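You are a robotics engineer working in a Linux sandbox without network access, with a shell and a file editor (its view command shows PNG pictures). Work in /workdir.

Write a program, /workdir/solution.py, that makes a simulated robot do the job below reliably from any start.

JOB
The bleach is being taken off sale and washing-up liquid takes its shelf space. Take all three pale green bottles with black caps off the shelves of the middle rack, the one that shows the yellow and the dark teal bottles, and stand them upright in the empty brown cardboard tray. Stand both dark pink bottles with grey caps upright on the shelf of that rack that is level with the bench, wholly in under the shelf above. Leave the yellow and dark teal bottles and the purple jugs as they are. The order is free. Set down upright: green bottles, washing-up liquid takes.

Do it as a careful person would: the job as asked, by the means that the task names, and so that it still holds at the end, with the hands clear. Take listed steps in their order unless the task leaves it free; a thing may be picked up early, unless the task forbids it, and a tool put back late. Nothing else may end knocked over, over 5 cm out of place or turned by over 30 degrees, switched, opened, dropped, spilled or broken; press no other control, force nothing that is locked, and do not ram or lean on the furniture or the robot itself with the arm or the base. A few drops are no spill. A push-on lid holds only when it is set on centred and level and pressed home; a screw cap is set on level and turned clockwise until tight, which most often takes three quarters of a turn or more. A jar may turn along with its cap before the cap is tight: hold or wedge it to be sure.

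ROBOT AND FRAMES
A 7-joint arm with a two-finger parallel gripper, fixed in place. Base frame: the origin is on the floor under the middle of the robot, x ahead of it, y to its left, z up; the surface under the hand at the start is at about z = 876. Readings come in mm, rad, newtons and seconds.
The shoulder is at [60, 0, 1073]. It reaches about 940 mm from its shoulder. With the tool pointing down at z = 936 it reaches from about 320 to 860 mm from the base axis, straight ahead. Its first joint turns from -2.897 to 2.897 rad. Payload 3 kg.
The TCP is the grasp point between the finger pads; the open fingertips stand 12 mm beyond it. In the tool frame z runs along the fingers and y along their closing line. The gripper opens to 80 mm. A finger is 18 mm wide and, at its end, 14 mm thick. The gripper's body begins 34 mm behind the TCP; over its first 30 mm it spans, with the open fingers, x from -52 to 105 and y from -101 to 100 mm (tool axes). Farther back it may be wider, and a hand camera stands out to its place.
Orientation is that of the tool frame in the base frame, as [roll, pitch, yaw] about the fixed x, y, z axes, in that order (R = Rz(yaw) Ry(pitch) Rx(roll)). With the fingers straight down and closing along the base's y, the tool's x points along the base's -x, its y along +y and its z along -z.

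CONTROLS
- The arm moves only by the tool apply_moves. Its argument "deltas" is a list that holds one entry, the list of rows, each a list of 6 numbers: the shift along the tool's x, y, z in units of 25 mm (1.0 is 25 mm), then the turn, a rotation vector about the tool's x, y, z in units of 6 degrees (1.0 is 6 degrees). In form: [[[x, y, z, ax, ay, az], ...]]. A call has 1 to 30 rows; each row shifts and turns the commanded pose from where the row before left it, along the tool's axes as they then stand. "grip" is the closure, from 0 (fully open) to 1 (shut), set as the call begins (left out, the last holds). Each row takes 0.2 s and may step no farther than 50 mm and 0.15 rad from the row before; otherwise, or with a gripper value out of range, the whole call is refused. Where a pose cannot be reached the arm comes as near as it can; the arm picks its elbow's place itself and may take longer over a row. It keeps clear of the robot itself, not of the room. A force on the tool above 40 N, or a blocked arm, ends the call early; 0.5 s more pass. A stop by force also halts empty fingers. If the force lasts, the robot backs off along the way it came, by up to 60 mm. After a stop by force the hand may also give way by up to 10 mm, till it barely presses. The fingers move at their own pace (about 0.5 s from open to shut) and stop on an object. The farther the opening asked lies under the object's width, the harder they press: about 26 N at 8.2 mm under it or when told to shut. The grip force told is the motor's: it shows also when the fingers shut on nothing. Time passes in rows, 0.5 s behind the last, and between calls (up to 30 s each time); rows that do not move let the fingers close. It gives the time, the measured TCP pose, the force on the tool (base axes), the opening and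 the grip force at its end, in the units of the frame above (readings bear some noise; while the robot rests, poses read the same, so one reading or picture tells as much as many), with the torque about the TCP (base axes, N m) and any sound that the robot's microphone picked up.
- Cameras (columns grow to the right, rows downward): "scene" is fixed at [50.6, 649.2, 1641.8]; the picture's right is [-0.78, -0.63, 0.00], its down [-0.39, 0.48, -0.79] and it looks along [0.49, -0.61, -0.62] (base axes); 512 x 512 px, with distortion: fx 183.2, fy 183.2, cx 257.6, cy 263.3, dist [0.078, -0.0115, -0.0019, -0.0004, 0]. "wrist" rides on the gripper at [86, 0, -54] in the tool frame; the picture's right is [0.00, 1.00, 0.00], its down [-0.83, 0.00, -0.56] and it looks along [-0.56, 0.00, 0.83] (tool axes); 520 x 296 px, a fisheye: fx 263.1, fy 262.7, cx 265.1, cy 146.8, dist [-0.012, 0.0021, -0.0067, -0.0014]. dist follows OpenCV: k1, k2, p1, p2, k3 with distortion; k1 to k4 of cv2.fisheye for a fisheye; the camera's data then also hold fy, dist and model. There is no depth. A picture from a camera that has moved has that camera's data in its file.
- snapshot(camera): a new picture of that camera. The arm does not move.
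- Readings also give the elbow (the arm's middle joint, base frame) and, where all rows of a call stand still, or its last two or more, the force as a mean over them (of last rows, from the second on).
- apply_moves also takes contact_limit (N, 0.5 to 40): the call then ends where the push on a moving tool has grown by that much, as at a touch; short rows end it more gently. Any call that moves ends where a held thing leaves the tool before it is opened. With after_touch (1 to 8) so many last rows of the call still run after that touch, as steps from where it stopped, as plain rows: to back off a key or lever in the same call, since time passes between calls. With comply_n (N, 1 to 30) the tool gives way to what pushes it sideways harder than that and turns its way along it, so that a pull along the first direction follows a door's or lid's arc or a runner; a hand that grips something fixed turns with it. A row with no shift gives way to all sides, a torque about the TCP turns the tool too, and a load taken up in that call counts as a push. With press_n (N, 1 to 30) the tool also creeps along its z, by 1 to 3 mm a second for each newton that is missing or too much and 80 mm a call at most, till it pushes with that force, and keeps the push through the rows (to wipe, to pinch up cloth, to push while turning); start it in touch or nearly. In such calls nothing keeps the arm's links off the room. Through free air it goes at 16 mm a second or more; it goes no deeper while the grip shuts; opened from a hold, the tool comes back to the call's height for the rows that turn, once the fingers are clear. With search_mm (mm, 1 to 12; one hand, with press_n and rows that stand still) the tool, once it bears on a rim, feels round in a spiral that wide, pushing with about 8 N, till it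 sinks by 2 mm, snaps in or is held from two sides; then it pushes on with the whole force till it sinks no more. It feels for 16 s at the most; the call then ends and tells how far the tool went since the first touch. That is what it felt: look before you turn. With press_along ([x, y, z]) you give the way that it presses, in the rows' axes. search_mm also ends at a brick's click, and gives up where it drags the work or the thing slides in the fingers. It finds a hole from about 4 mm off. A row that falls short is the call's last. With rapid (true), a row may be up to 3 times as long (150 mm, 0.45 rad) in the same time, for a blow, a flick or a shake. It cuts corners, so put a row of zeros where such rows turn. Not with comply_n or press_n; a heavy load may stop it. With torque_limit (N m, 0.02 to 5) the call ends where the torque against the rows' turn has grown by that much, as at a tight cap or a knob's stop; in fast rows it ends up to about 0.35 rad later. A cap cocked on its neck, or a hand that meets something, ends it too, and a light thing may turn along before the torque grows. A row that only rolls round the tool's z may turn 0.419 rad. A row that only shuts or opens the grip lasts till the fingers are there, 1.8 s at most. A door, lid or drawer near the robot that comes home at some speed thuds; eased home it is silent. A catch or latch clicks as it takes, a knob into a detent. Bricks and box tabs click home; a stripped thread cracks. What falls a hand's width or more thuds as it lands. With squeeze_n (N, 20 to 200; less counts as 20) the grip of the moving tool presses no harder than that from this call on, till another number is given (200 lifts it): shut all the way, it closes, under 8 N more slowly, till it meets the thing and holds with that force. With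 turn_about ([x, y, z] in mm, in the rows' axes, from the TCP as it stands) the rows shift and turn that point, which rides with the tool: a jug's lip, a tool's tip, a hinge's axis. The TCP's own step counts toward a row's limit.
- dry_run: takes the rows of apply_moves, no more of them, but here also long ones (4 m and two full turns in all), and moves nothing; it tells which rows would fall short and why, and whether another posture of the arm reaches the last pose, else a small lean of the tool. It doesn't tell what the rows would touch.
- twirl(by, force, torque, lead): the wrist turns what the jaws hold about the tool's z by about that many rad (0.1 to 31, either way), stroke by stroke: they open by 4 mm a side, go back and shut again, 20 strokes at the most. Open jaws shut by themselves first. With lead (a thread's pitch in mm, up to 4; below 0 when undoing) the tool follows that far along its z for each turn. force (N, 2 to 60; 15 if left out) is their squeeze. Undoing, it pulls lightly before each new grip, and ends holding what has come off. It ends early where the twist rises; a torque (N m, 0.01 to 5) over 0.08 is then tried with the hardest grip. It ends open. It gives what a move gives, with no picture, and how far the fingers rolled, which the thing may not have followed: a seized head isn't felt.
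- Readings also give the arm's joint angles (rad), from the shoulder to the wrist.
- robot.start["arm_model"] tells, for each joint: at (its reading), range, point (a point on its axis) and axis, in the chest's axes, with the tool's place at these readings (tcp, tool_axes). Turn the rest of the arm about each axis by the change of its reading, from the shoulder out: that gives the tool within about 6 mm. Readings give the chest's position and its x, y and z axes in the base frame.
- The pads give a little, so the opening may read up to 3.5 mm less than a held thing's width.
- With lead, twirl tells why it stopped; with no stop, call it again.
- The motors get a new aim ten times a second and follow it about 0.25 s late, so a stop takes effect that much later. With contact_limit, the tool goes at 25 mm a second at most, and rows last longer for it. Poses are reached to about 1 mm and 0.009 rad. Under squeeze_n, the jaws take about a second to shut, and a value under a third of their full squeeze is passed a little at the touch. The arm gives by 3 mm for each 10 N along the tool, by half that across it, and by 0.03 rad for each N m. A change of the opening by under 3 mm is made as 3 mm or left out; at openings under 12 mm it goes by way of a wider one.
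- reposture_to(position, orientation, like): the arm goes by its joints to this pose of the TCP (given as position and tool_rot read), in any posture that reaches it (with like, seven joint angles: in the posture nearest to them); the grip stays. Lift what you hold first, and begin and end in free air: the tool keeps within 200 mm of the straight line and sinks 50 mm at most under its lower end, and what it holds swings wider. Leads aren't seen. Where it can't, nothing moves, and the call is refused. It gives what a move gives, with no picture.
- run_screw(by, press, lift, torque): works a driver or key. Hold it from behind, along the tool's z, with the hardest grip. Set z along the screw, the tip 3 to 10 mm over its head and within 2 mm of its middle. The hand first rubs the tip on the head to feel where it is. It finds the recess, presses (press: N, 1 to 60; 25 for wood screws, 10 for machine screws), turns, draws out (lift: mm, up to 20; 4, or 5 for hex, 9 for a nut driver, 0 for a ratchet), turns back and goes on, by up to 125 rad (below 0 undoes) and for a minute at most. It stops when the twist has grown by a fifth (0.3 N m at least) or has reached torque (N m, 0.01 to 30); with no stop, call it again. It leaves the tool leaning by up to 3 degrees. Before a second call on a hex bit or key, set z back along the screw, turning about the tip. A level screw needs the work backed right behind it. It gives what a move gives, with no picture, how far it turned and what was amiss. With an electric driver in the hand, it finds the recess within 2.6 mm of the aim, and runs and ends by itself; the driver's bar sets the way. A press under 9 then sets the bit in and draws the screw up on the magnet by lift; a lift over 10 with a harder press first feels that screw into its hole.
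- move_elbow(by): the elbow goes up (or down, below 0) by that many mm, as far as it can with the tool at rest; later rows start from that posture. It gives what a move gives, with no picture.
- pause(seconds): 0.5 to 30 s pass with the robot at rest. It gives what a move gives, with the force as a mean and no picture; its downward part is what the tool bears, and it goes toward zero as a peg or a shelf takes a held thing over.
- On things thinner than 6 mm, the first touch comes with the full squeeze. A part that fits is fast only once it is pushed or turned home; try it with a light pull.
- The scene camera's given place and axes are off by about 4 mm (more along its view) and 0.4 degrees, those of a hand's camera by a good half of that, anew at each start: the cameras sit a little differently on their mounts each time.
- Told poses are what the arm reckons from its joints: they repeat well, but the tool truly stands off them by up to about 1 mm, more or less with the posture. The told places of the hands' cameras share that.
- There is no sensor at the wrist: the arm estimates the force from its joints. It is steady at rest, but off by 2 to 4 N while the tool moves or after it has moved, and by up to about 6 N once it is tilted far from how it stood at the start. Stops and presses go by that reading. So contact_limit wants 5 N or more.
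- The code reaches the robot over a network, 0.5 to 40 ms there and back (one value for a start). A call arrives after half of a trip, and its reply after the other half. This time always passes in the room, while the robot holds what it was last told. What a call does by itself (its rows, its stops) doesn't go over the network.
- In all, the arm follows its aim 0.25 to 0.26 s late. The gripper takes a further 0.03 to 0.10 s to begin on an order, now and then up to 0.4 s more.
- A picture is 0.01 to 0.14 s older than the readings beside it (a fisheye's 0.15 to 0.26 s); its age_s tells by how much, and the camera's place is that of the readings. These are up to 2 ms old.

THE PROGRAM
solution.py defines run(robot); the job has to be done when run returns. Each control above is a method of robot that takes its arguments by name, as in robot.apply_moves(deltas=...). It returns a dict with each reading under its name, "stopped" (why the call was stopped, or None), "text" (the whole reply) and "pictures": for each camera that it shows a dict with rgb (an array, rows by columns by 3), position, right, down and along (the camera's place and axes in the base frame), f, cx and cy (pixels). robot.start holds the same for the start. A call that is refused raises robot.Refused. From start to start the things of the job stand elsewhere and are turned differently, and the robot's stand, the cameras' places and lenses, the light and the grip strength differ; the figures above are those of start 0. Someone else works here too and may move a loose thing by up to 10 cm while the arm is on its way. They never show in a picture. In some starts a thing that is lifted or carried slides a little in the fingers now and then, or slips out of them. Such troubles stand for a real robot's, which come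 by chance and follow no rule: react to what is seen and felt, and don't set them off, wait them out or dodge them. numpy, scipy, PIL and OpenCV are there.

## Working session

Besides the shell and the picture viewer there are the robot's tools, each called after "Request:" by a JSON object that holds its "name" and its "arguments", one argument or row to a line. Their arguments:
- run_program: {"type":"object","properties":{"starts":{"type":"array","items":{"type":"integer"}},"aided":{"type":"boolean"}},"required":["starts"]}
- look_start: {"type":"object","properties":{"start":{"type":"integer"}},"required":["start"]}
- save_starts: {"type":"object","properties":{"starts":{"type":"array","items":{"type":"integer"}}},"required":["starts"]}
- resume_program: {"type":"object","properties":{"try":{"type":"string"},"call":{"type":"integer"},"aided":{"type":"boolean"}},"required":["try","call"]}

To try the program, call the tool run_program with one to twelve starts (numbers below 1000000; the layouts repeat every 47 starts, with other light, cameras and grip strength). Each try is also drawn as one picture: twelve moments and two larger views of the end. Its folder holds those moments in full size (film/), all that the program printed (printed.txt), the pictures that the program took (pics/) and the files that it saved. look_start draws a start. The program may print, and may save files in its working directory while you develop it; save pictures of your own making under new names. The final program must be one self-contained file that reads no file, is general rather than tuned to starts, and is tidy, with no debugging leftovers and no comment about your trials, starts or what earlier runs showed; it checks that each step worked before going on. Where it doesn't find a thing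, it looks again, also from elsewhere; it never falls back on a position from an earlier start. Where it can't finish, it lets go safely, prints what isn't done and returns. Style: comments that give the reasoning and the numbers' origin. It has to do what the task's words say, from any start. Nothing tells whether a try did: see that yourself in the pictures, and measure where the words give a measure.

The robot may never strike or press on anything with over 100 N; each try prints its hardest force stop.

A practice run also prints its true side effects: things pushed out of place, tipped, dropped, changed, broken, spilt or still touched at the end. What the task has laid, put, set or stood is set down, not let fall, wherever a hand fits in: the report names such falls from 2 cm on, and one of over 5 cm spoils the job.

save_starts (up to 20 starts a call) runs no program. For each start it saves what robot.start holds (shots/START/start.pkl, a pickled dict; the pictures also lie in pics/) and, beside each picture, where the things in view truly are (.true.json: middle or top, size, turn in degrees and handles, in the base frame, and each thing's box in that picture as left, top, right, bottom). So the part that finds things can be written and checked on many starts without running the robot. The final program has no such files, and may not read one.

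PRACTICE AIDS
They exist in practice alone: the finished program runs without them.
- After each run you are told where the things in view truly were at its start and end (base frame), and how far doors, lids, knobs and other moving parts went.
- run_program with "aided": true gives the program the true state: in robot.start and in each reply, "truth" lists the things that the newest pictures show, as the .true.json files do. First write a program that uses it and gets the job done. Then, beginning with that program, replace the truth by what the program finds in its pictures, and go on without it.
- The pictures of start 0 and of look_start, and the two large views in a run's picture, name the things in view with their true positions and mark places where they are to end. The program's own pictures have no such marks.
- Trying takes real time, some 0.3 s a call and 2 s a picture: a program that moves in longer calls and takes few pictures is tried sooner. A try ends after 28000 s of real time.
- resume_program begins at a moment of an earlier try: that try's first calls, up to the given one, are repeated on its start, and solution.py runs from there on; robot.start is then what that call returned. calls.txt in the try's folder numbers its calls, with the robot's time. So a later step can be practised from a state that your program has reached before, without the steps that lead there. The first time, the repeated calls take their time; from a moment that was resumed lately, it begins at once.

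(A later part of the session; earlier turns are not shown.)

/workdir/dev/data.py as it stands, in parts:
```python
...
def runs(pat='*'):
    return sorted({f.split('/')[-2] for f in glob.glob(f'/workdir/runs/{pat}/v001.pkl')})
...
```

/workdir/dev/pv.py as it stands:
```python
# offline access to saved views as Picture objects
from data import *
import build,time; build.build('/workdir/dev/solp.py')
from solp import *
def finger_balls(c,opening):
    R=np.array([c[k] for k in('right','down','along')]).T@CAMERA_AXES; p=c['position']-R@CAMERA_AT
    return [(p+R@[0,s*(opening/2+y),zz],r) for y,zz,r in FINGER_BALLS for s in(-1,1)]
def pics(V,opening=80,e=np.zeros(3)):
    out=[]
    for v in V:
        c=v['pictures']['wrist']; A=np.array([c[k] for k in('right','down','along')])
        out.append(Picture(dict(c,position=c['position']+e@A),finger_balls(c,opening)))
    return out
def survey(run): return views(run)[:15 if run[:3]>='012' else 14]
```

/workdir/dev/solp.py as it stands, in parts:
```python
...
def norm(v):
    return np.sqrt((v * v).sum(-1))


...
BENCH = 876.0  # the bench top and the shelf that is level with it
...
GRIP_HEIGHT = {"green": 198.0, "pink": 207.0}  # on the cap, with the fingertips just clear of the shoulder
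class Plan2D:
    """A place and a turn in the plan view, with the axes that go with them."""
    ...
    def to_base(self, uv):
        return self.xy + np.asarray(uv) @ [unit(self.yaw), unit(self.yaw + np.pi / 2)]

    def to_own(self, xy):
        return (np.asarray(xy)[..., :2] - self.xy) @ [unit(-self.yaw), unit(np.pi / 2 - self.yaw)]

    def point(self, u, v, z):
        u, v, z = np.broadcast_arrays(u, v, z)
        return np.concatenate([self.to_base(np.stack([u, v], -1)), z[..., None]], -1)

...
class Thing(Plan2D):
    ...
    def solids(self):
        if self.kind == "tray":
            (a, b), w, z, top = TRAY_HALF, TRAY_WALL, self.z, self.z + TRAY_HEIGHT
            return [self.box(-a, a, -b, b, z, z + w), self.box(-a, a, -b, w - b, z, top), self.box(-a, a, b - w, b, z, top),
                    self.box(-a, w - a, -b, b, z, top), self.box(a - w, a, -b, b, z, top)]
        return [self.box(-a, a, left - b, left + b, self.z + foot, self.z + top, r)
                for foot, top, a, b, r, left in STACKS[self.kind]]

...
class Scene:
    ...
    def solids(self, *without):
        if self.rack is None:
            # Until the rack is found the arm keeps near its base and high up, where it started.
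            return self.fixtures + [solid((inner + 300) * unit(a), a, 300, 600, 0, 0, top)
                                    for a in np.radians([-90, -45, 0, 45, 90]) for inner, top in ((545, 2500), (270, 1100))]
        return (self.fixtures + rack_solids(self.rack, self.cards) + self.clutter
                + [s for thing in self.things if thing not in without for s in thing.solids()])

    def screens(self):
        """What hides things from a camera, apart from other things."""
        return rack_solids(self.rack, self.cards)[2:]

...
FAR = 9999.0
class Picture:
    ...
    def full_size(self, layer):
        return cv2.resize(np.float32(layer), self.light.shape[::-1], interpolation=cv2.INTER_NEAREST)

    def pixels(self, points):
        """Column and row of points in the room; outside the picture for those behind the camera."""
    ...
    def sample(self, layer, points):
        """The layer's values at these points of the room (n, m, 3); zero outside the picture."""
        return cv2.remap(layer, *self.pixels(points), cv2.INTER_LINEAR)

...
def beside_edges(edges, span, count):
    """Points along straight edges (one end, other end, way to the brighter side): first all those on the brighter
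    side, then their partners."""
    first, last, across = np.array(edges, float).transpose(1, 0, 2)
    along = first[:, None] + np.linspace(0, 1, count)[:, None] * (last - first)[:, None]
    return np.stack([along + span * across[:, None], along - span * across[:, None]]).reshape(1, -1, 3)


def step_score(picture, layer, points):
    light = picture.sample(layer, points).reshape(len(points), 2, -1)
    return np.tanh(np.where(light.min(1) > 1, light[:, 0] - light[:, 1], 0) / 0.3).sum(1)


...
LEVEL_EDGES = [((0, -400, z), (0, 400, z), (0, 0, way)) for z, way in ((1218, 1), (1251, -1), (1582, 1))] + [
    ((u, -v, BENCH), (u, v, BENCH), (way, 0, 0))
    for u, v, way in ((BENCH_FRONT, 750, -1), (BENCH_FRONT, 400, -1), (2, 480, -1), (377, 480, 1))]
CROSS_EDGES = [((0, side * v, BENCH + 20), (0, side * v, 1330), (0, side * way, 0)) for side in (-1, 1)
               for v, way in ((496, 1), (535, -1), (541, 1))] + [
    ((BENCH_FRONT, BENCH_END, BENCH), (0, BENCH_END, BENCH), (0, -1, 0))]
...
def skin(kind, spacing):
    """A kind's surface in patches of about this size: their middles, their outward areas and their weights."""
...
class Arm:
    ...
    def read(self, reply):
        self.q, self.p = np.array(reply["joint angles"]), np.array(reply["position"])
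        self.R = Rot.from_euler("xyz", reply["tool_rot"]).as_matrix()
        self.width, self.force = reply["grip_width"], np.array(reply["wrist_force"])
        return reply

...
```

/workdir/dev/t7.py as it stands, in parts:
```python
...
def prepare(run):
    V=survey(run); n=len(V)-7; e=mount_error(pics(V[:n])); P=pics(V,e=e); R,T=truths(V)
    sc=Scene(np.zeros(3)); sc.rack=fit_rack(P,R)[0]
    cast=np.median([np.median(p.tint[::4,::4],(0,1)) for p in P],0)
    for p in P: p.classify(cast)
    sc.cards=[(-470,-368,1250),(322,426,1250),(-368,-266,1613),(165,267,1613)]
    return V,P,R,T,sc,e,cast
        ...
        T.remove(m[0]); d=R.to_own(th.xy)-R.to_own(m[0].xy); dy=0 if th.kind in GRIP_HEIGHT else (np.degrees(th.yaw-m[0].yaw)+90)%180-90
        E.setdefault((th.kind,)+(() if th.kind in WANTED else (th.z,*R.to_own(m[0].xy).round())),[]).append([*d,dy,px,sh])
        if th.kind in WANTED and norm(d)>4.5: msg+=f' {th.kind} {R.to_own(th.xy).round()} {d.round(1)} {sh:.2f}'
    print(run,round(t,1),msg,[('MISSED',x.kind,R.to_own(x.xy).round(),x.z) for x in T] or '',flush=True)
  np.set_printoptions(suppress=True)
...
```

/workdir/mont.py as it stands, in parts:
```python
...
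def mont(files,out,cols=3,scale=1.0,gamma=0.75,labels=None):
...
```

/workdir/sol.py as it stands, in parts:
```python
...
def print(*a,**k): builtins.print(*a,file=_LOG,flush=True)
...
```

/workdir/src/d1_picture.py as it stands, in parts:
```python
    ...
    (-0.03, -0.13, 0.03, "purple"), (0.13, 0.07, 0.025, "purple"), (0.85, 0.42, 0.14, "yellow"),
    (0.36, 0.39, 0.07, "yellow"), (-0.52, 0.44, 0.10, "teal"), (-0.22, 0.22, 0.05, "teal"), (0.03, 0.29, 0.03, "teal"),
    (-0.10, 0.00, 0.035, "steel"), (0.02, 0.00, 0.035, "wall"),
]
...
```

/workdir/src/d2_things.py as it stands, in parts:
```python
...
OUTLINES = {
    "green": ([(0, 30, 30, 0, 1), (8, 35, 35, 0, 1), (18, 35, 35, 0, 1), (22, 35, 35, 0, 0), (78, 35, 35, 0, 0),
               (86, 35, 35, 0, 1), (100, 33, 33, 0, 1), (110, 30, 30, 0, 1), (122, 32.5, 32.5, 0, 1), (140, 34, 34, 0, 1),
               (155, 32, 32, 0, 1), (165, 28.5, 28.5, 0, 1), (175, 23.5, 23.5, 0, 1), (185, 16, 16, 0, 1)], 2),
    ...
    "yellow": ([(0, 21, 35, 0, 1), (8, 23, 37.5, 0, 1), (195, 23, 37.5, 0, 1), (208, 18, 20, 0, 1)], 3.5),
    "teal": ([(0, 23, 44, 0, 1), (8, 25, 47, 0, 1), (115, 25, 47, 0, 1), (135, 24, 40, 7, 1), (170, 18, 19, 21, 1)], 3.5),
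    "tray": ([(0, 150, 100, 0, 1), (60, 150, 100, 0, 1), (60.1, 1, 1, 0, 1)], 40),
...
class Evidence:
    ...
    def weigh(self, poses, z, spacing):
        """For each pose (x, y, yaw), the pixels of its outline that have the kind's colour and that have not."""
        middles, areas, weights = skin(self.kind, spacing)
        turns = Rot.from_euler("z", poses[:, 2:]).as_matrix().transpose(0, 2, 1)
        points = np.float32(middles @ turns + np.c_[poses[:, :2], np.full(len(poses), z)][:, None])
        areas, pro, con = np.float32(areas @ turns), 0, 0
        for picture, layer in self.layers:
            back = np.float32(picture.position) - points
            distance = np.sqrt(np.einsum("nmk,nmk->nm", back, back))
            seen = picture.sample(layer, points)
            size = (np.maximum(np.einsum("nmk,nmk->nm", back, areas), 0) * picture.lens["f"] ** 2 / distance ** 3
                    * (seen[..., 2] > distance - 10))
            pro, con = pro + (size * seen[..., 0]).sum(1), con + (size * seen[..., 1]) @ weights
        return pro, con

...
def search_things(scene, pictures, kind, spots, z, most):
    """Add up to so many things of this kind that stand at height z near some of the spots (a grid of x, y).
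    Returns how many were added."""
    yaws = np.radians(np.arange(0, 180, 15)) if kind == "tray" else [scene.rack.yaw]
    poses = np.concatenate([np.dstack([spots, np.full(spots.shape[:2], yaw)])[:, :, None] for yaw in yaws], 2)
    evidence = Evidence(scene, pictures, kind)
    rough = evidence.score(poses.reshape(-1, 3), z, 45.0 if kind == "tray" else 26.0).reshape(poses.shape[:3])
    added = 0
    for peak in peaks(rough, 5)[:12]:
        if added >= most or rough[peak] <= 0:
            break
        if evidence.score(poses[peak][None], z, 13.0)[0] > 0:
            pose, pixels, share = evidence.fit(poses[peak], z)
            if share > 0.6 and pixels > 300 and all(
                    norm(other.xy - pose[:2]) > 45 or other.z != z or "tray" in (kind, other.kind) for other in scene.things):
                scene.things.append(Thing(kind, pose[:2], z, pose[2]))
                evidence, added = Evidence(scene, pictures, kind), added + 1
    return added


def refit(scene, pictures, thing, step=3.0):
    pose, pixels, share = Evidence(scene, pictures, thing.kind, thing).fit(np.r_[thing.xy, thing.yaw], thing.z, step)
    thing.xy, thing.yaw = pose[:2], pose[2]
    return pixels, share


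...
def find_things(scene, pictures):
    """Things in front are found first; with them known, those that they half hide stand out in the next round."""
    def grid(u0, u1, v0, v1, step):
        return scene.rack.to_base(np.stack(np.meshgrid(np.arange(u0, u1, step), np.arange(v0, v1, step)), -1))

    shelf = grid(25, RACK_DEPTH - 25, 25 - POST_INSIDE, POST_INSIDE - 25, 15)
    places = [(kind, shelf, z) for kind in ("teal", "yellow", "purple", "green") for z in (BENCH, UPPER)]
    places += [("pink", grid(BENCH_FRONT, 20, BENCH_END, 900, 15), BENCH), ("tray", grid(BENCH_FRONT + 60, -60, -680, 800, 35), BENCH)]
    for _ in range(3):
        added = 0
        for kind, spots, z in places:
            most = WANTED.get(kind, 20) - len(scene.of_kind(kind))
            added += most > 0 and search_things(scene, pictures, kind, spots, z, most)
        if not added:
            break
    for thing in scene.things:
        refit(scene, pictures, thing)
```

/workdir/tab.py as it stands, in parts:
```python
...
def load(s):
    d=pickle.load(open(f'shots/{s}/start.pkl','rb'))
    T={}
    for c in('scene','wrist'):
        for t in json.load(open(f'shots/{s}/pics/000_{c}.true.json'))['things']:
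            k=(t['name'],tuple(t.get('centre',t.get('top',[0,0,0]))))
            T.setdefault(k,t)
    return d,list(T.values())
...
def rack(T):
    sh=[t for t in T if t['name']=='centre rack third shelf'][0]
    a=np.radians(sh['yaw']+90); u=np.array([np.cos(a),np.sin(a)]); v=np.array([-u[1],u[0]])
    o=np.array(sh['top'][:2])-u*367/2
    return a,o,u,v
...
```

View /workdir/pics/t.png

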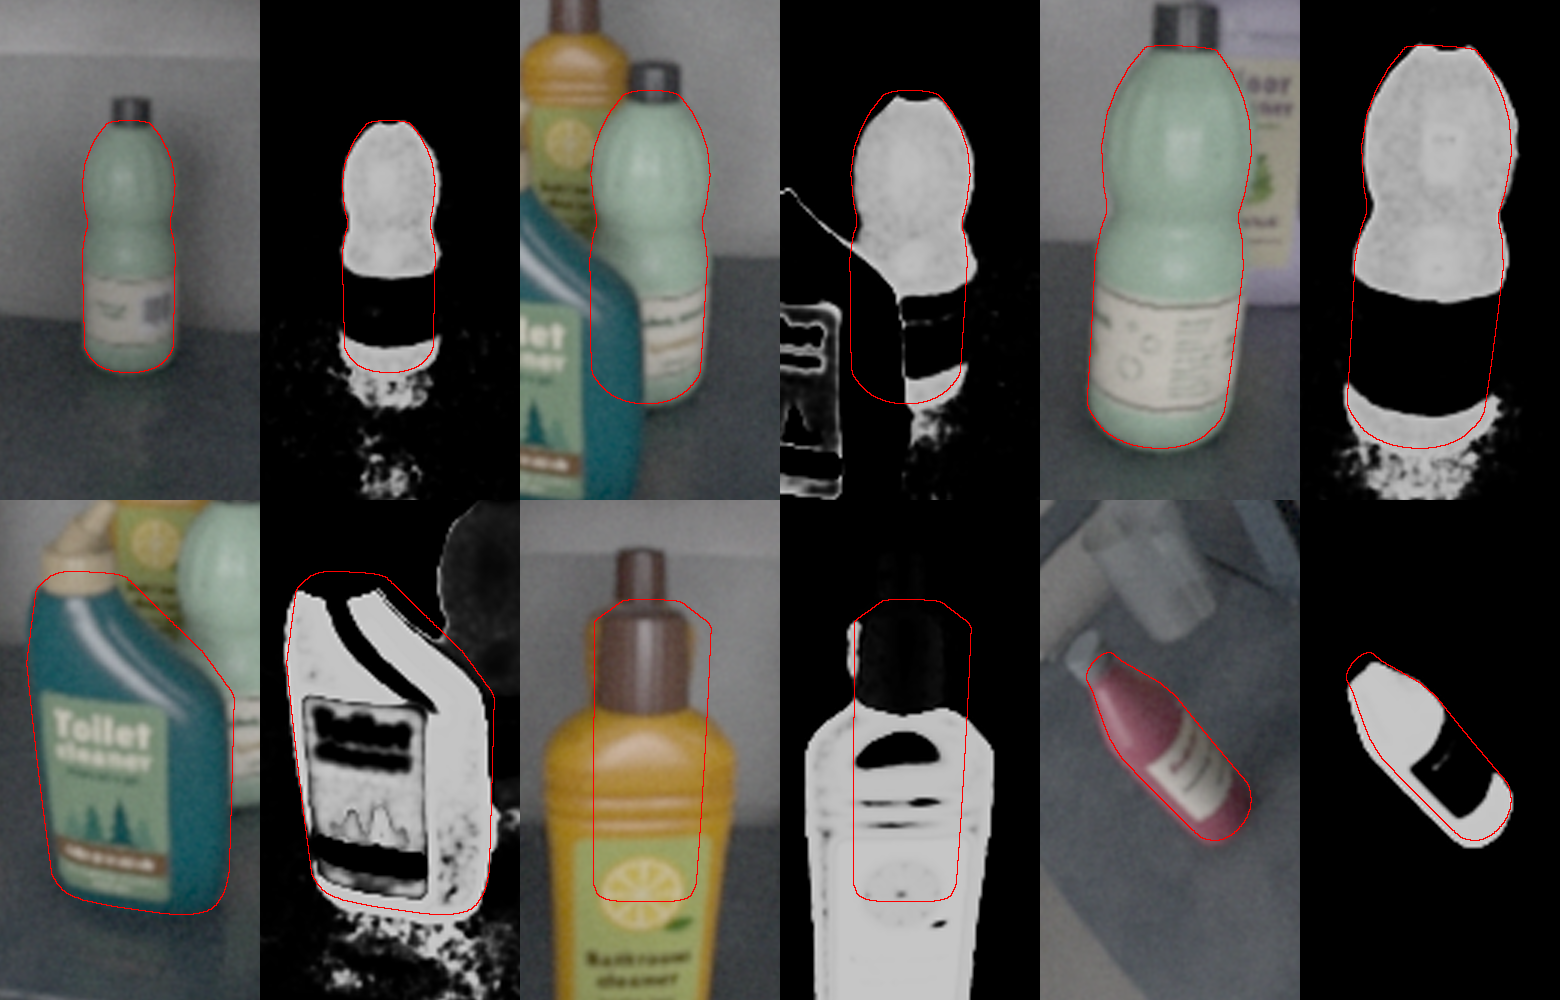

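```bash
cd /workdir; python3 - <<'E'
s=open('/workdir/src/d1_picture.py').read()
s=s.replace('''(-0.22, 0.22, 0.05, "teal"), (0.03, 0.29, 0.03, "teal"),
    (-0.10, 0.00, 0.035, "steel"), (0.02, 0.00, 0.035, "wall"),''','''(-0.3, 0.3, 0.05, "teal"), (0.03, 0.29, 0.03, "teal"),
    (-0.10, 0.00, 0.035, "steel"), (-0.07, 0.07, 0.03, "steel"), (-0.16, 0.13, 0.035, "steel"), (0.02, 0.00, 0.035, "wall"),''')
open('/workdir/src/d1_picture.py','w').write(s)
s=open('/workdir/src/d2_things.py').read()
s=s.replace("(22, 35, 35, 0, 0), (78, 35, 35, 0, 0),\n               (86, 35, 35, 0, 1)","(22, 35, 35, 0, -1), (76, 35, 35, 0, -1),\n               (80, 35, 35, 0, 1), (90, 35, 35, 0, 1)")
s=s.replace("(135, 24, 40, 7, 1), (170, 18, 19, 21, 1)]","(135, 24, 37, 9, 1), (164, 18, 19, 21, 1)]")
s=s.replace('''            pro, con = pro + (size * seen[..., 0]).sum(1), con + (size * seen[..., 1]) @ weights
''','''            pro = pro + (size * seen[..., 0]) @ (weights >= 0)
            con = con + (size * seen[..., 1]) @ np.maximum(weights, 0) + (size * seen[..., 0]) @ np.maximum(-weights, 0)
''')
s=s.replace("share > 0.6","share > 0.52")
s=s.replace('''    for thing in scene.things:
        refit(scene, pictures, thing)
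''','')
s=s.replace('''        if not added:
            break
''','''        if not added:
            break
        for thing in scene.things:
            refit(scene, pictures, thing)
''')
open('/workdir/src/d2_things.py','w').write(s)
s=open('/workdir/dev/t7.py').read()
s=s.replace("*R.to_own(m[0].xy).round()))","*(R.to_own(m[0].xy)+.01).round()))").replace("R.to_own(x.xy).round(),x.z) for","*R.to_own(x.xy).round().tolist(),x.z) for")
open('/workdir/dev/t7.py','w').write(s)
E
export OMP_NUM_THREADS=1; timeout 570 python3 dev/t7.py '012*'
```

```text
012_start11 10.8  green [ 218. -355.] [ 1.2 -5.2] 0.87 pink [-190. -206.] [-2.9 -4.1] 0.96 [('MISSED', 'teal', 270.0, 80.0, 1250), ('MISSED', 'teal', 270.0, 230.0, 1250), ('MISSED', 'teal', 270.0, 380.0, 1250)]
012_start12 10.3  green [ 230. -254.] [ 4.9 -0.1] 0.83 tray [-169.   13.] [10.1  5.9] 0.96 [('MISSED', 'teal', 270.0, 80.0, 1250), ('MISSED', 'teal', 270.0, 230.0, 1250), ('MISSED', 'teal', 270.0, 380.0, 1250)]
012_start15 15.0  [('MISSED', 'teal', 270.0, 80.0, 1250), ('MISSED', 'teal', 270.0, 230.0, 1250), ('MISSED', 'teal', 270.0, 380.0, 1250)]
012_start16 11.4  GHOST purple [ 237. -333.] 1250.0 6492 0.89 [('MISSED', 'purple', 266.0, -350.0, 1250), ('MISSED', 'teal', 270.0, 80.0, 1250), ('MISSED', 'teal', 270.0, 230.0, 1250), ('MISSED', 'teal', 270.0, 380.0, 1250)]
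012_start17 12.3  GHOST purple [ 225. -137.] 1250.0 10845 0.76 green [ 174. -181.] [-6.5 -2.2] 0.63 green [ 105. -225.] [-6.4 -4. ] 0.83 pink [-101.  320.] [-5.3 -1.8] 0.96 pink [-310. -493.] [-9.9 -1.1] 0.94 [('MISSED', 'purple', 274.0, -142.0, 1250), ('MISSED', 'teal', 270.0, 80.0, 1250), ('MISSED', 'teal', 270.0, 230.0, 1250), ('MISSED', 'teal', 270.0, 380.0, 1250)]
012_start19 15.4  pink [-178. -366.] [-5.4  2. ] 0.98 tray [-202.   96.] [5.2 3. ] 0.97 [('MISSED', 'teal', 270.0, 80.0, 1250), ('MISSED', 'teal', 270.0, 230.0, 1250), ('MISSED', 'teal', 270.0, 380.0, 1250)]
012_start2 12.2  green [ 243. -476.] [ 2.6 -3.8] 0.88 [('MISSED', 'teal', 270.0, 80.0, 1250), ('MISSED', 'teal', 270.0, 230.0, 1250), ('MISSED', 'teal', 270.0, 380.0, 1250)]
012_start21 17.0  pink [-285.  451.] [-5.1 -2.4] 0.93 GHOST purple [  82. -349.] 1250.0 1740 0.85 [('MISSED', 'teal', 270.0, 80.0, 1250), ('MISSED', 'teal', 270.0, 230.0, 1250), ('MISSED', 'teal', 270.0, 380.0, 1250)]
012_start23 15.9  pink [-230.  414.] [-5.2 -3.4] 0.93 [('MISSED', 'teal', 270.0, 80.0, 1250), ('MISSED', 'teal', 270.0, 230.0, 1250), ('MISSED', 'teal', 270.0, 380.0, 1250)]
012_start27 15.6  [('MISSED', 'teal', 270.0, 80.0, 1250), ('MISSED', 'teal', 270.0, 230.0, 1250), ('MISSED', 'teal', 270.0, 380.0, 1250)]
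012_start36 11.5  [('MISSED', 'teal', 270.0, 80.0, 1250), ('MISSED', 'teal', 270.0, 230.0, 1250), ('MISSED', 'teal', 270.0, 380.0, 1250)]
012_start8 11.5  pink [-305.  448.] [-0.3 -4.6] 0.99 [('MISSED', 'teal', 270.0, 80.0, 1250), ('MISSED', 'teal', 270.0, 230.0, 1250), ('MISSED', 'teal', 270.0, 380.0, 1250)]
green 36 [  -0.79   -1.82    0.   7636.59    0.83] [2.5 1.2 0. ] min [2107.15    0.63]
pink 24 [  -2.16   -1.03    0.   5596.58    0.95] [2.7 1.7 0. ] min [1598.61    0.9 ]
purple 876.0 79.0 -167.0 12 [   -4.49    -0.93     1.66 36097.44     0.94] [1.9 2.6 2.6] min [34305.18     0.93]
purple 1250.0 60.0 -348.0 12 [   -7.3     -0.53    -1.31 23413.36     0.88] [6.7 2.5 3.9] min [7362.66    0.63]
purple 1250.0 267.0 -350.0 11 [  -9.88   -0.42   -6.64 6661.83    0.91] [8.3 6.4 8.8] min [3833.55    0.89]
purple 1250.0 274.0 -142.0 11 [   -7.7     -4.18    -1.63 16122.91     0.9 ] [8.4 2.4 7.1] min [11762.82     0.85]
teal 876.0 85.0 183.0 12 [   -1.07    -0.68    -3.98 12923.57     0.65] [1.9 1.8 3.5] min [10012.82     0.62]
teal 1250.0 54.0 239.0 12 [   -0.2     -1.2     -4.39 12916.18     0.61] [2.1 2.5 4.8] min [10860.77     0.57]
teal 1250.0 64.0 369.0 12 [   0.3    -0.69   -6.87 8638.39    0.65] [3.1 2.7 4.9] min [5932.62    0.6 ]
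tray 12 [    2.54     0.27    -0.14 38930.44     0.99] [2.9 2.3 0.6] min [26281.75     0.96]
yellow 876.0 58.0 386.0 12 [   -1.73    -0.63    -4.41 15138.98     0.86] [2.  1.2 4. ] min [10288.02     0.84]
yellow 876.0 271.0 192.0 12 [    2.78    -0.3    -26.72 10093.98     0.85] [ 2.8  2.2 15.2] min [5630.34    0.78]
yellow 876.0 271.0 366.0 12 [  13.21    9.51  -16.   7368.43    0.88] [3.  2.  2.6] min [6584.97    0.86]
yellow 1250.0 64.0 102.0 12 [   -2.51    -1.41    -4.59 24292.93     0.83] [2.  1.1 6.7] min [20078.58     0.78]
```

```bash
cd /workdir; cat > dev/t9.py <<'E'
from t7 import *
ims=[]
for a in sys.argv[1:]:
    run,k,idx=a.split(':'); V,P,R,T,sc,e,cast=prepare(run); s=1
    for i in map(int,idx.split(',')):
        p=P[i]; im=(255*(V[i]['pictures']['wrist']['rgb']/255)**.6).astype(np.uint8); sh=np.repeat(np.uint8(p.shares[k]*200)[...,None],3,2)
        for th in T:
            if th.kind==k:
                m,a_,w=skin(th.kind,1.0); x,y=p.pixels(np.c_[th.to_base(m[:,:2]),m[:,2]+th.z][None]); M=np.zeros((296,520),np.uint8); x=(x[0]+.5).astype(int); y=(y[0]+.5).astype(int); ok=(x>=0)&(x<520)&(y>=0)&(y<296); M[y[ok],x[ok]]=1
                M=cv2.morphologyEx(M,cv2.MORPH_CLOSE,np.ones((5,5))); b=M>cv2.erode(M,np.ones((3,3))); im[b]=sh[b]=[255,0,0]
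        ims+=[im[::-1,::-1,::-1].copy(),sh[::-1,::-1,::-1].copy()]
mont(ims,'pics/t.png',4,.78,1)
E
export OMP_NUM_THREADS=1; timeout 570 python3 dev/t9.py 012_start12:tray:0,2,3,4 012_start12:teal:12,13 012_start17:pink:1,2
```

```text
(no output)
```

View /workdir/pics/t.png

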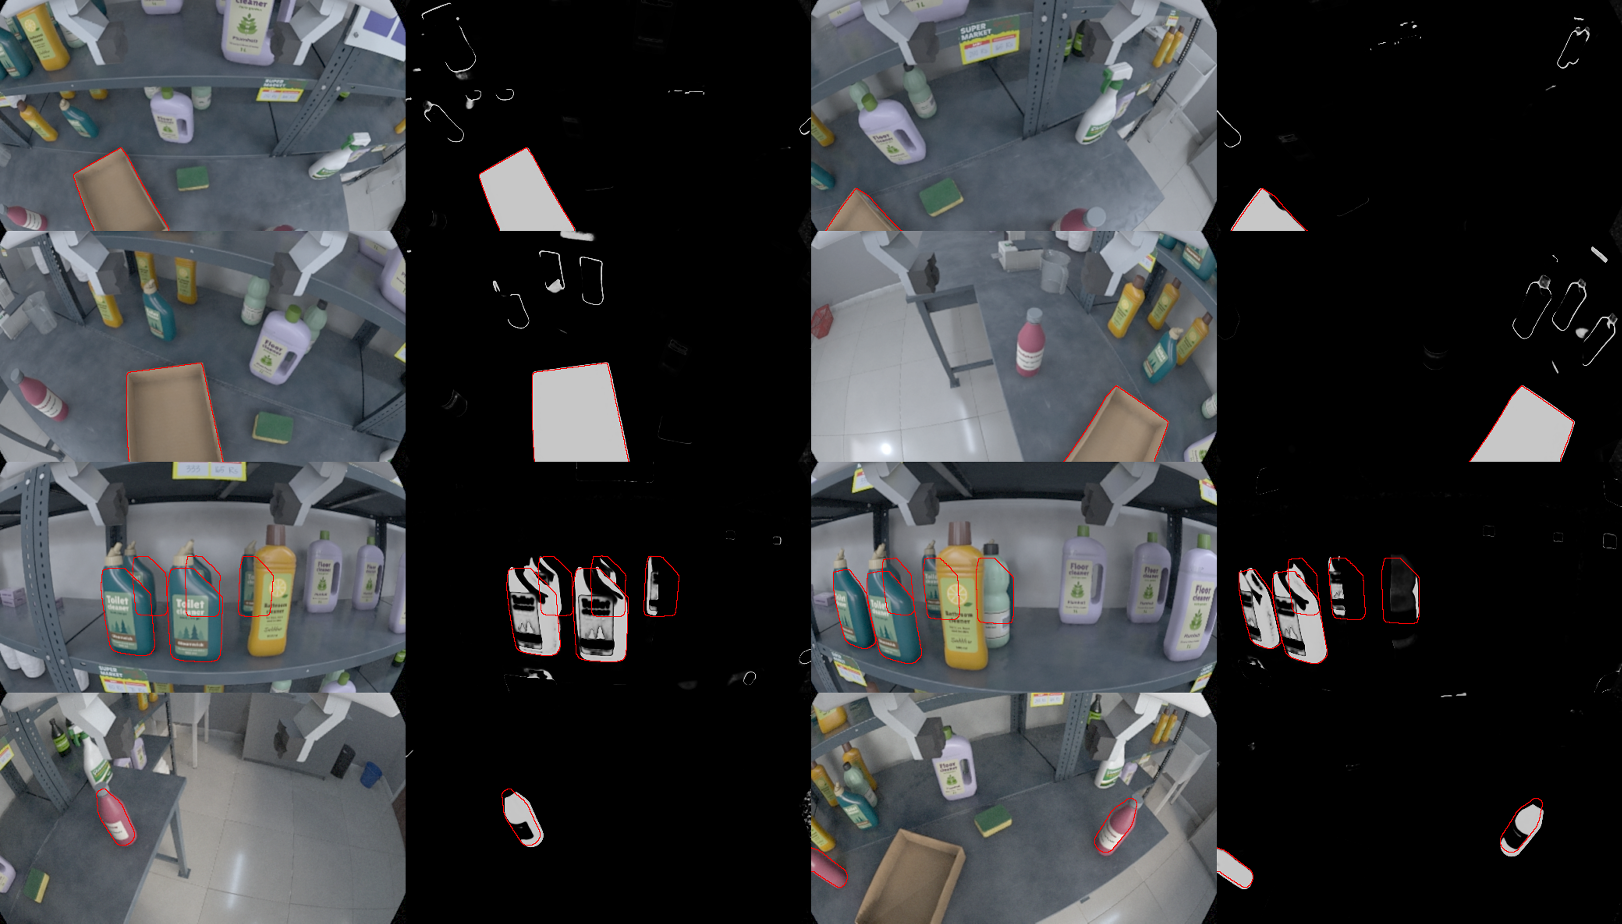

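```bash
cd /workdir; cat > dev/t10.py <<'E'
from t7 import *
from scipy.optimize import minimize
def turn_fit(P,rack):
    layers=[np.where(p.full_size(p.open),p.light,np.nan) for p in P]
    own=beside_edges(LEVEL_EDGES+CROSS_EDGES,2.5,80)[0]
    def f(x):
        r=Plan2D(rack.xy+x[:2],rack.yaw+x[2]/500); pts=r.point(*own.T)
        return -sum(step_score(p,l,(pts-np.cross(x[3:]@p.axes/500,pts-p.position-100*p.axes[2]))[None])[0] for p,l in zip(P,layers))+.5*(x[3:]**2).sum()
    r=minimize(f,np.zeros(6),method='Nelder-Mead',options=dict(initial_simplex=np.vstack([np.zeros(6),2*np.eye(6)]),xatol=.1,fatol=.5))
    return r.x,r.nfev
E=[];K=[]
for run in runs('01*'):
    V,P,R,T,sc,e,cast=prepare(run); t=time.time(); x,n=turn_fit(P,sc.rack); t=time.time()-t
    P2=[]
    for v,p in zip(V,P):
        Q=Rot.from_rotvec(x[3:]@p.axes/500).as_matrix(); A=p.axes@Q.T; c=v['pictures']['wrist']
        P2.append(Picture(dict(c,position=p.position+100*(p.axes[2]-A[2]),right=A[0],down=A[1],along=A[2]),finger_balls(c,80))); P2[-1].shares=p.shares
    sc.things=T; D=[]
    for PP in (P,P2):
        d=[]
        for th in T:
            if th.kind in GRIP_HEIGHT:
                xy=th.xy.copy(); refit(sc,PP,th); d.append(R.to_own(th.xy)-R.to_own(xy)); th.xy=xy
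        D.append(d)
    D=np.array(D); E.append(D); K.append([np.r_[np.degrees(r.yaw-R.yaw),R.to_own(r.xy)] for r in(sc.rack,Plan2D(sc.rack.xy+x[:2],sc.rack.yaw+x[2]/500))])
    print(run,np.degrees(x[3:]/500).round(2),n,round(t,1),norm(D).max(1).round(1),norm(D).mean(1).round(1),flush=True)
E=np.concatenate(E,1); print(E.mean(1).round(1),E.std(1).round(1)); print(np.mean(K,0).round(2),np.std(K,0).round(2))
E
export OMP_NUM_THREADS=1; timeout 570 python3 dev/t10.py
```

```text
010_start3 [ 0.08 -0.12  0.21] 143 0.3 [5.6 5.7] [3.5 3.8]
010_start7 [-0.28 -0.19 -0.37] 191 0.5 [6.4 4.1] [4.6 2.7]
010_start9 [-0.47  0.08  0.19] 142 0.3 [5.3 3.6] [2.9 2.1]
011_start0 [-0.13  0.23  0.01] 166 0.4 [5.3 5. ] [4.2 2.6]
011_start1 [0.25 0.12 0.11] 145 0.4 [7.4 4.2] [3.7 3. ]
011_start10 [0.08 0.16 0.29] 163 0.4 [2.5 1.4] [1.8 1.1]
011_start13 [-0.11  0.06  0.23] 133 0.3 [3.2 2.3] [1.9 1.4]
011_start14 [-0.08 -0.21 -0.17] 196 0.5 [3.4 4.3] [1.9 2.5]
011_start4 [-0.04  0.29 -0.33] 155 0.4 [3.2 2.6] [1.8 1.9]
011_start5 [-0.19  0.02 -0.06] 119 0.4 [6.  5.8] [4.3 4.2]
011_start6 [-0.05 -0.42  0.06] 151 0.4 [7.8 4.4] [3.2 3.2]
012_start11 [ 0.03  0.3  -0.11] 141 0.4 [5.4 4.5] [3.9 2.9]
012_start12 [0.16 0.11 0.15] 159 0.4 [4.2 2.5] [2.7 2.1]
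012_start15 [0.15 0.09 0.15] 99 0.3 [4.1 4.3] [2.8 2.9]
012_start16 [-0.25  0.12 -0.17] 150 0.6 [4.  4.7] [2.5 2.4]
012_start17 [-0.46  0.27 -0.26] 137 0.3 [9.8 5.7] [6.8 4.5]
012_start19 [-0.26  0.05 -0.02] 111 0.3 [5.8 3.1] [3.  1.7]
012_start2 [ 0.12 -0.11  0.02] 125 0.4 [5.2 4.8] [3.  3.3]
012_start21 [-0.    0.29  0.17] 154 0.5 [5.9 7.4] [2.5 2.8]
012_start23 [-0.19  0.07 -0.07] 160 0.4 [6.1 5.2] [3.4 2.5]
012_start27 [ 0.16  0.08 -0.02] 125 0.4 [3.8 4.8] [2.2 2.6]
012_start36 [-0.11  0.23 -0.01] 140 0.4 [3.6 4. ] [2.6 1.6]
012_start8 [0.04 0.34 0.05] 131 0.4 [4.7 3.3] [3.3 1.8]
[[-1.3 -1.4]
 [-1.  -0.7]] [[2.4 1.9]
 [2.  1.8]]
[[-0.16 -1.57  0.35]
 [-0.11 -1.41  0.5 ]] [[0.17 1.18 1.43]
 [0.12 1.   1.2 ]]
```

```bash
cd /workdir; cat > dev/t11.py <<'E'
from t7 import *
ims=[]
for run in sys.argv[1:]:
    V,P,R,T,sc,e,cast=prepare(run); sc.things=T
    u,v,z=np.meshgrid(np.arange(-390,-5,10.),np.arange(-770,1000,10.),BENCH+np.arange(14,320,12.),indexing='ij')
    pts=sc.rack.point(u,v,z).reshape(-1,z.shape[2],3); free=0; busy=0
    for p in P:
        depth=p.full_size(p.depth(sc.screens()+[s for t in T for s in t.solids()])*p.open)
        top=sc.rack.point(u[::3,::3,0],v[::3,::3,0],BENCH); L=p.sample(p.light,top); 
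        if (L>1).sum()<30: continue
        grey=np.float32(p.shares['steel']+p.shares['wall'])*(p.light<np.median(L[L>1])+.3)
        s=p.sample(np.dstack([cv2.erode(grey,np.ones((5,5))),1-grey,depth]),pts); d=norm(pts-p.position); vis=s[...,2]>d
        free=free+vis*(s[...,0]>.5); busy=busy+vis*(s[...,1]>.5)*(s[...,2]>FAR-1)
    occ=((free==0)&(busy>0)).reshape(z.shape); H=np.cumprod(ndimage.binary_dilation(occ,np.ones((1,1,3))),2).sum(2)*occ[...,0]*12
    im=cv2.applyColorMap(np.uint8(np.clip(H*.8,0,255)),cv2.COLORMAP_JET)[::-1,::-1]; ims.append(cv2.resize(im,None,fx=4,fy=4,interpolation=0))
    if run==sys.argv[1]:
        for deck in (1250,1613):
            vv,zz=np.meshgrid(np.arange(480,-480,-1.3),np.arange(deck+20,deck-100,-1.3)); q=sc.rack.point(-1,vv,zz)
            S=np.array([np.where((p.sample(p.full_size(p.open),q)>.5)[...,None],p.sample(np.dstack([p.tint-np.float32(cast),p.light]),q),np.nan) for p in P]); m=np.nan_to_num(np.nanmedian(S,0))
            print(deck,np.percentile(m[m[...,1]>.4],[10,50,90],axis=0).round(2),zz[m[...,1]>.4].min())
mont(ims,'pics/t.png',2,1,1)
E
export OMP_NUM_THREADS=1; timeout 570 python3 dev/t11.py 012_start{2,8,11,12,15,16,17,19,21,23,27,36} 2>&1 | grep -v -i warn
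```

```text
  S=np.array([np.where((p.sample(p.full_size(p.open),q)>.5)[...,None],p.sample(np.dstack([p.tint-np.float32(cast),p.light]),q),np.nan) for p in P]); m=np.nan_to_num(np.nanmedian(S,0))
1250 [[0.37 0.41 4.06]
 [0.52 0.48 4.51]
 [0.64 0.55 4.66]] 1173.8000000000034
1613 [[0.41 0.41 3.24]
 [0.44 0.43 4.02]
 [0.56 0.55 4.71]] 1547.200000000003
```

View /workdir/pics/t.png

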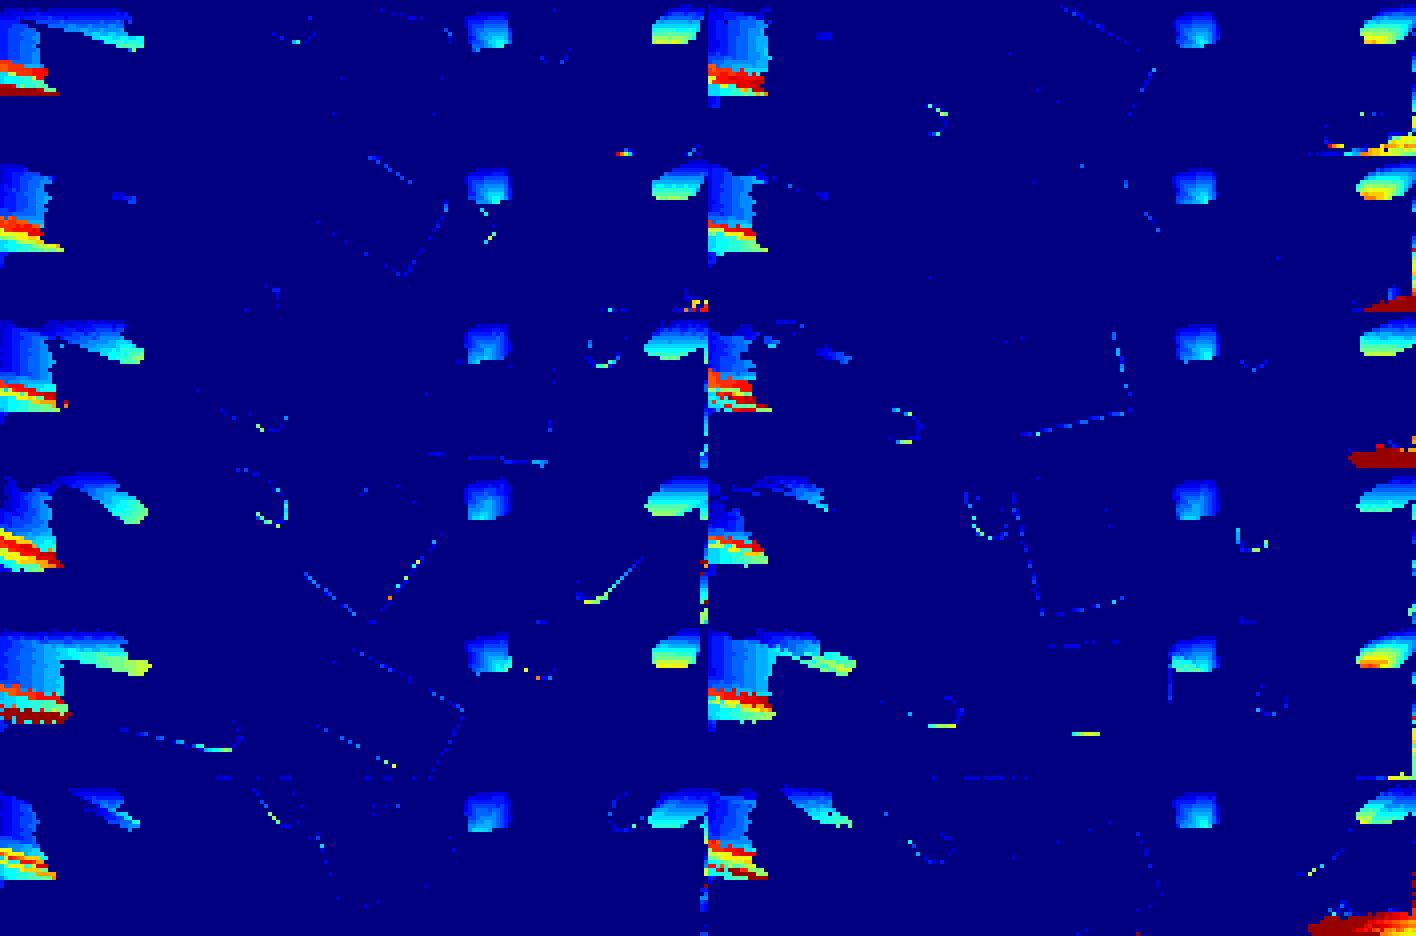

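```bash
cd /workdir; cat > dev/t12.py <<'E'
import sys; sys.path[:0]=['/workdir','/workdir/dev']
import tab,numpy as np,os
for s in sorted(int(x) for x in os.listdir('shots')):
    if s==25: continue
    d,T=tab.load(s); a,o,u,v=tab.rack(T); f=lambda c:[int((np.array(c[:2])-o[:2])@u[:2]+7),int((np.array(c[:2])-o[:2])@v[:2])]
    print(s,'base',f([0,0]),'pink',[f(t['centre']) for t in T if t['name']=='washing-up liquid bottle'],'tray',[f(t['top']) for t in T if t['name']=='tray'],'green',[f(t['centre']) for t in T if t['name']=='bleach bottle'],[ (t['name'][:6],f(t['centre'])) for t in T if t['name'] in('sponge','spray bottle','measuring jug')])
E
python3 dev/t12.py | tr -d ' ' | sed 's/base/ b/;s/pink/ p/;s/tray/ t/;s/green/ g/'
```

```text
0 b[-667,-215] p[[-358,-524],[-181,351]] t[[-255,-52]] g[[238,-437],[224,-144],[104,-90]][]
1 b[-617,135] p[[-182,-398],[-334,317]] t[[-194,16]] g[[170,-470],[264,13],[65,-23]][]
2 b[-667,-313] p[[-124,-388],[-69,260]] t[[-216,3]] g[[239,-472],[242,-71],[85,-136]][]
3 b[-668,-14] p[[-354,-550],[-288,289]] t[[-156,41]] g[[77,-335],[156,-36],[112,-69]][]
4 b[-568,-214] p[[-113,-417],[-301,313]] t[[-187,-30]] g[[266,-227],[319,-14],[165,33]][]
5 b[-667,-114] p[[-327,-265],[-64,287]] t[[-230,31]] g[[144,-443],[220,70],[123,-61]][]
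6 b[-667,-15] p[[-317,-452],[-164,412]] t[[-180,40]] g[[200,-220],[221,-12],[167,-203]][]
7 b[-718,-64] p[[-339,-360],[-211,128]] t[[-165,-47]] g[[178,-350],[81,-40],[41,-162]][]
8 b[-617,-165] p[[-332,-582],[-305,453]] t[[-176,57]] g[[208,-487],[252,-106],[60,-43]][]
9 b[-667,-15] p[[-252,-637],[-86,438]] t[[-141,-28]] g[[129,-320],[84,76],[157,11]][]
10 b[-617,-265] p[[-164,-430],[-114,353]] t[[-187,111]] g[[254,-210],[110,10],[177,-220]][]
11 b[-618,-264] p[[-187,-202],[-364,343]] t[[-139,61]] g[[216,-350],[204,-43],[37,-89]][]
12 b[-568,-215] p[[-288,-456],[-308,328]] t[[-179,7]] g[[224,-254],[277,-60],[151,70]][]
13 b[-618,135] p[[-297,-615],[-353,225]] t[[-228,5]] g[[132,-442],[304,67],[130,-190]][]
14 b[-667,-14] p[[-112,-464],[-254,377]] t[[-182,123]] g[[79,-333],[126,-44],[58,-4]][]
15 b[-668,-14] p[[-96,-516],[-264,323]] t[[-267,-224]] g[[231,-164],[202,7],[54,-169]][]
16 b[-568,-314] p[[-108,-368],[-291,519]] t[[-184,111]] g[[317,-456],[198,26],[126,-106]][]
17 b[-718,-15] p[[-300,-492],[-96,322]] t[[-213,58]] g[[179,-179],[181,183],[110,-221]][]
18 b[-667,-14] p[[-73,-459],[-204,245]] t[[-190,14]] g[[57,-427],[194,14],[128,-82]][]
19 b[-667,-65] p[[-172,-367],[-139,290]] t[[-207,92]] g[[188,-180],[177,-20],[115,-224]][]
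20 b[-617,-164] p[[-304,-584],[-141,259]] t[[-251,19]] g[[127,-430],[276,-132],[69,-30]][]
21 b[-568,-415] p[[-105,-357],[-280,453]] t[[-243,20]] g[[197,-341],[212,66],[251,-22]][]
23 b[-568,-215] p[[-197,-414],[-225,417]] t[[-174,-3]] g[[318,-310],[189,138],[111,-56]][]
24 b[-568,-314] p[[-162,-480],[-283,414]] t[[-189,82]] g[[145,-384],[305,-50],[130,-20]][]
26 b[-667,-65] p[[-200,-433],[-37,204]] t[[-259,-101]] g[[95,-320],[52,-24],[163,-162]][]
27 b[-718,-14] p[[-84,-572],[-73,284]] t[[-191,25]] g[[302,-411],[147,23],[169,-26]][('sponge',[-82,-224])]
28 b[-667,-14] p[[-259,-522],[-37,377]] t[[-175,21]] g[[327,-427],[234,87],[116,-185]][('sponge',[-83,-224])]
29 b[-717,36] p[[-176,-529],[-211,447]] t[[-190,196]] g[[56,-456],[125,81],[112,-85]][]
30 b[-568,-214] p[[-42,-471],[-177,257]] t[[-300,24]] g[[237,-468],[189,-213],[172,-136]][]
31 b[-568,-214] p[[-217,-258],[-166,333]] t[[-260,101]] g[[142,-434],[238,48],[41,-64]][]
32 b[-568,-215] p[[-213,-428],[-54,250]] t[[-302,-28]] g[[133,-432],[122,46],[194,-28]][]
33 b[-668,-14] p[[-162,-559],[-164,489]] t[[-286,-24]] g[[213,-417],[278,30],[125,-108]][]
34 b[-568,-214] p[[-154,-516],[-102,340]] t[[-206,74]] g[[232,-364],[170,-42],[133,-132]][]
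35 b[-568,-214] p[[-275,-644],[-131,472]] t[[-268,48]] g[[249,-365],[229,-77],[179,-90]][]
36 b[-618,-264] p[[-207,-497],[-168,434]] t[[-265,37]] g[[297,-278],[201,-161],[182,-8]][]
```

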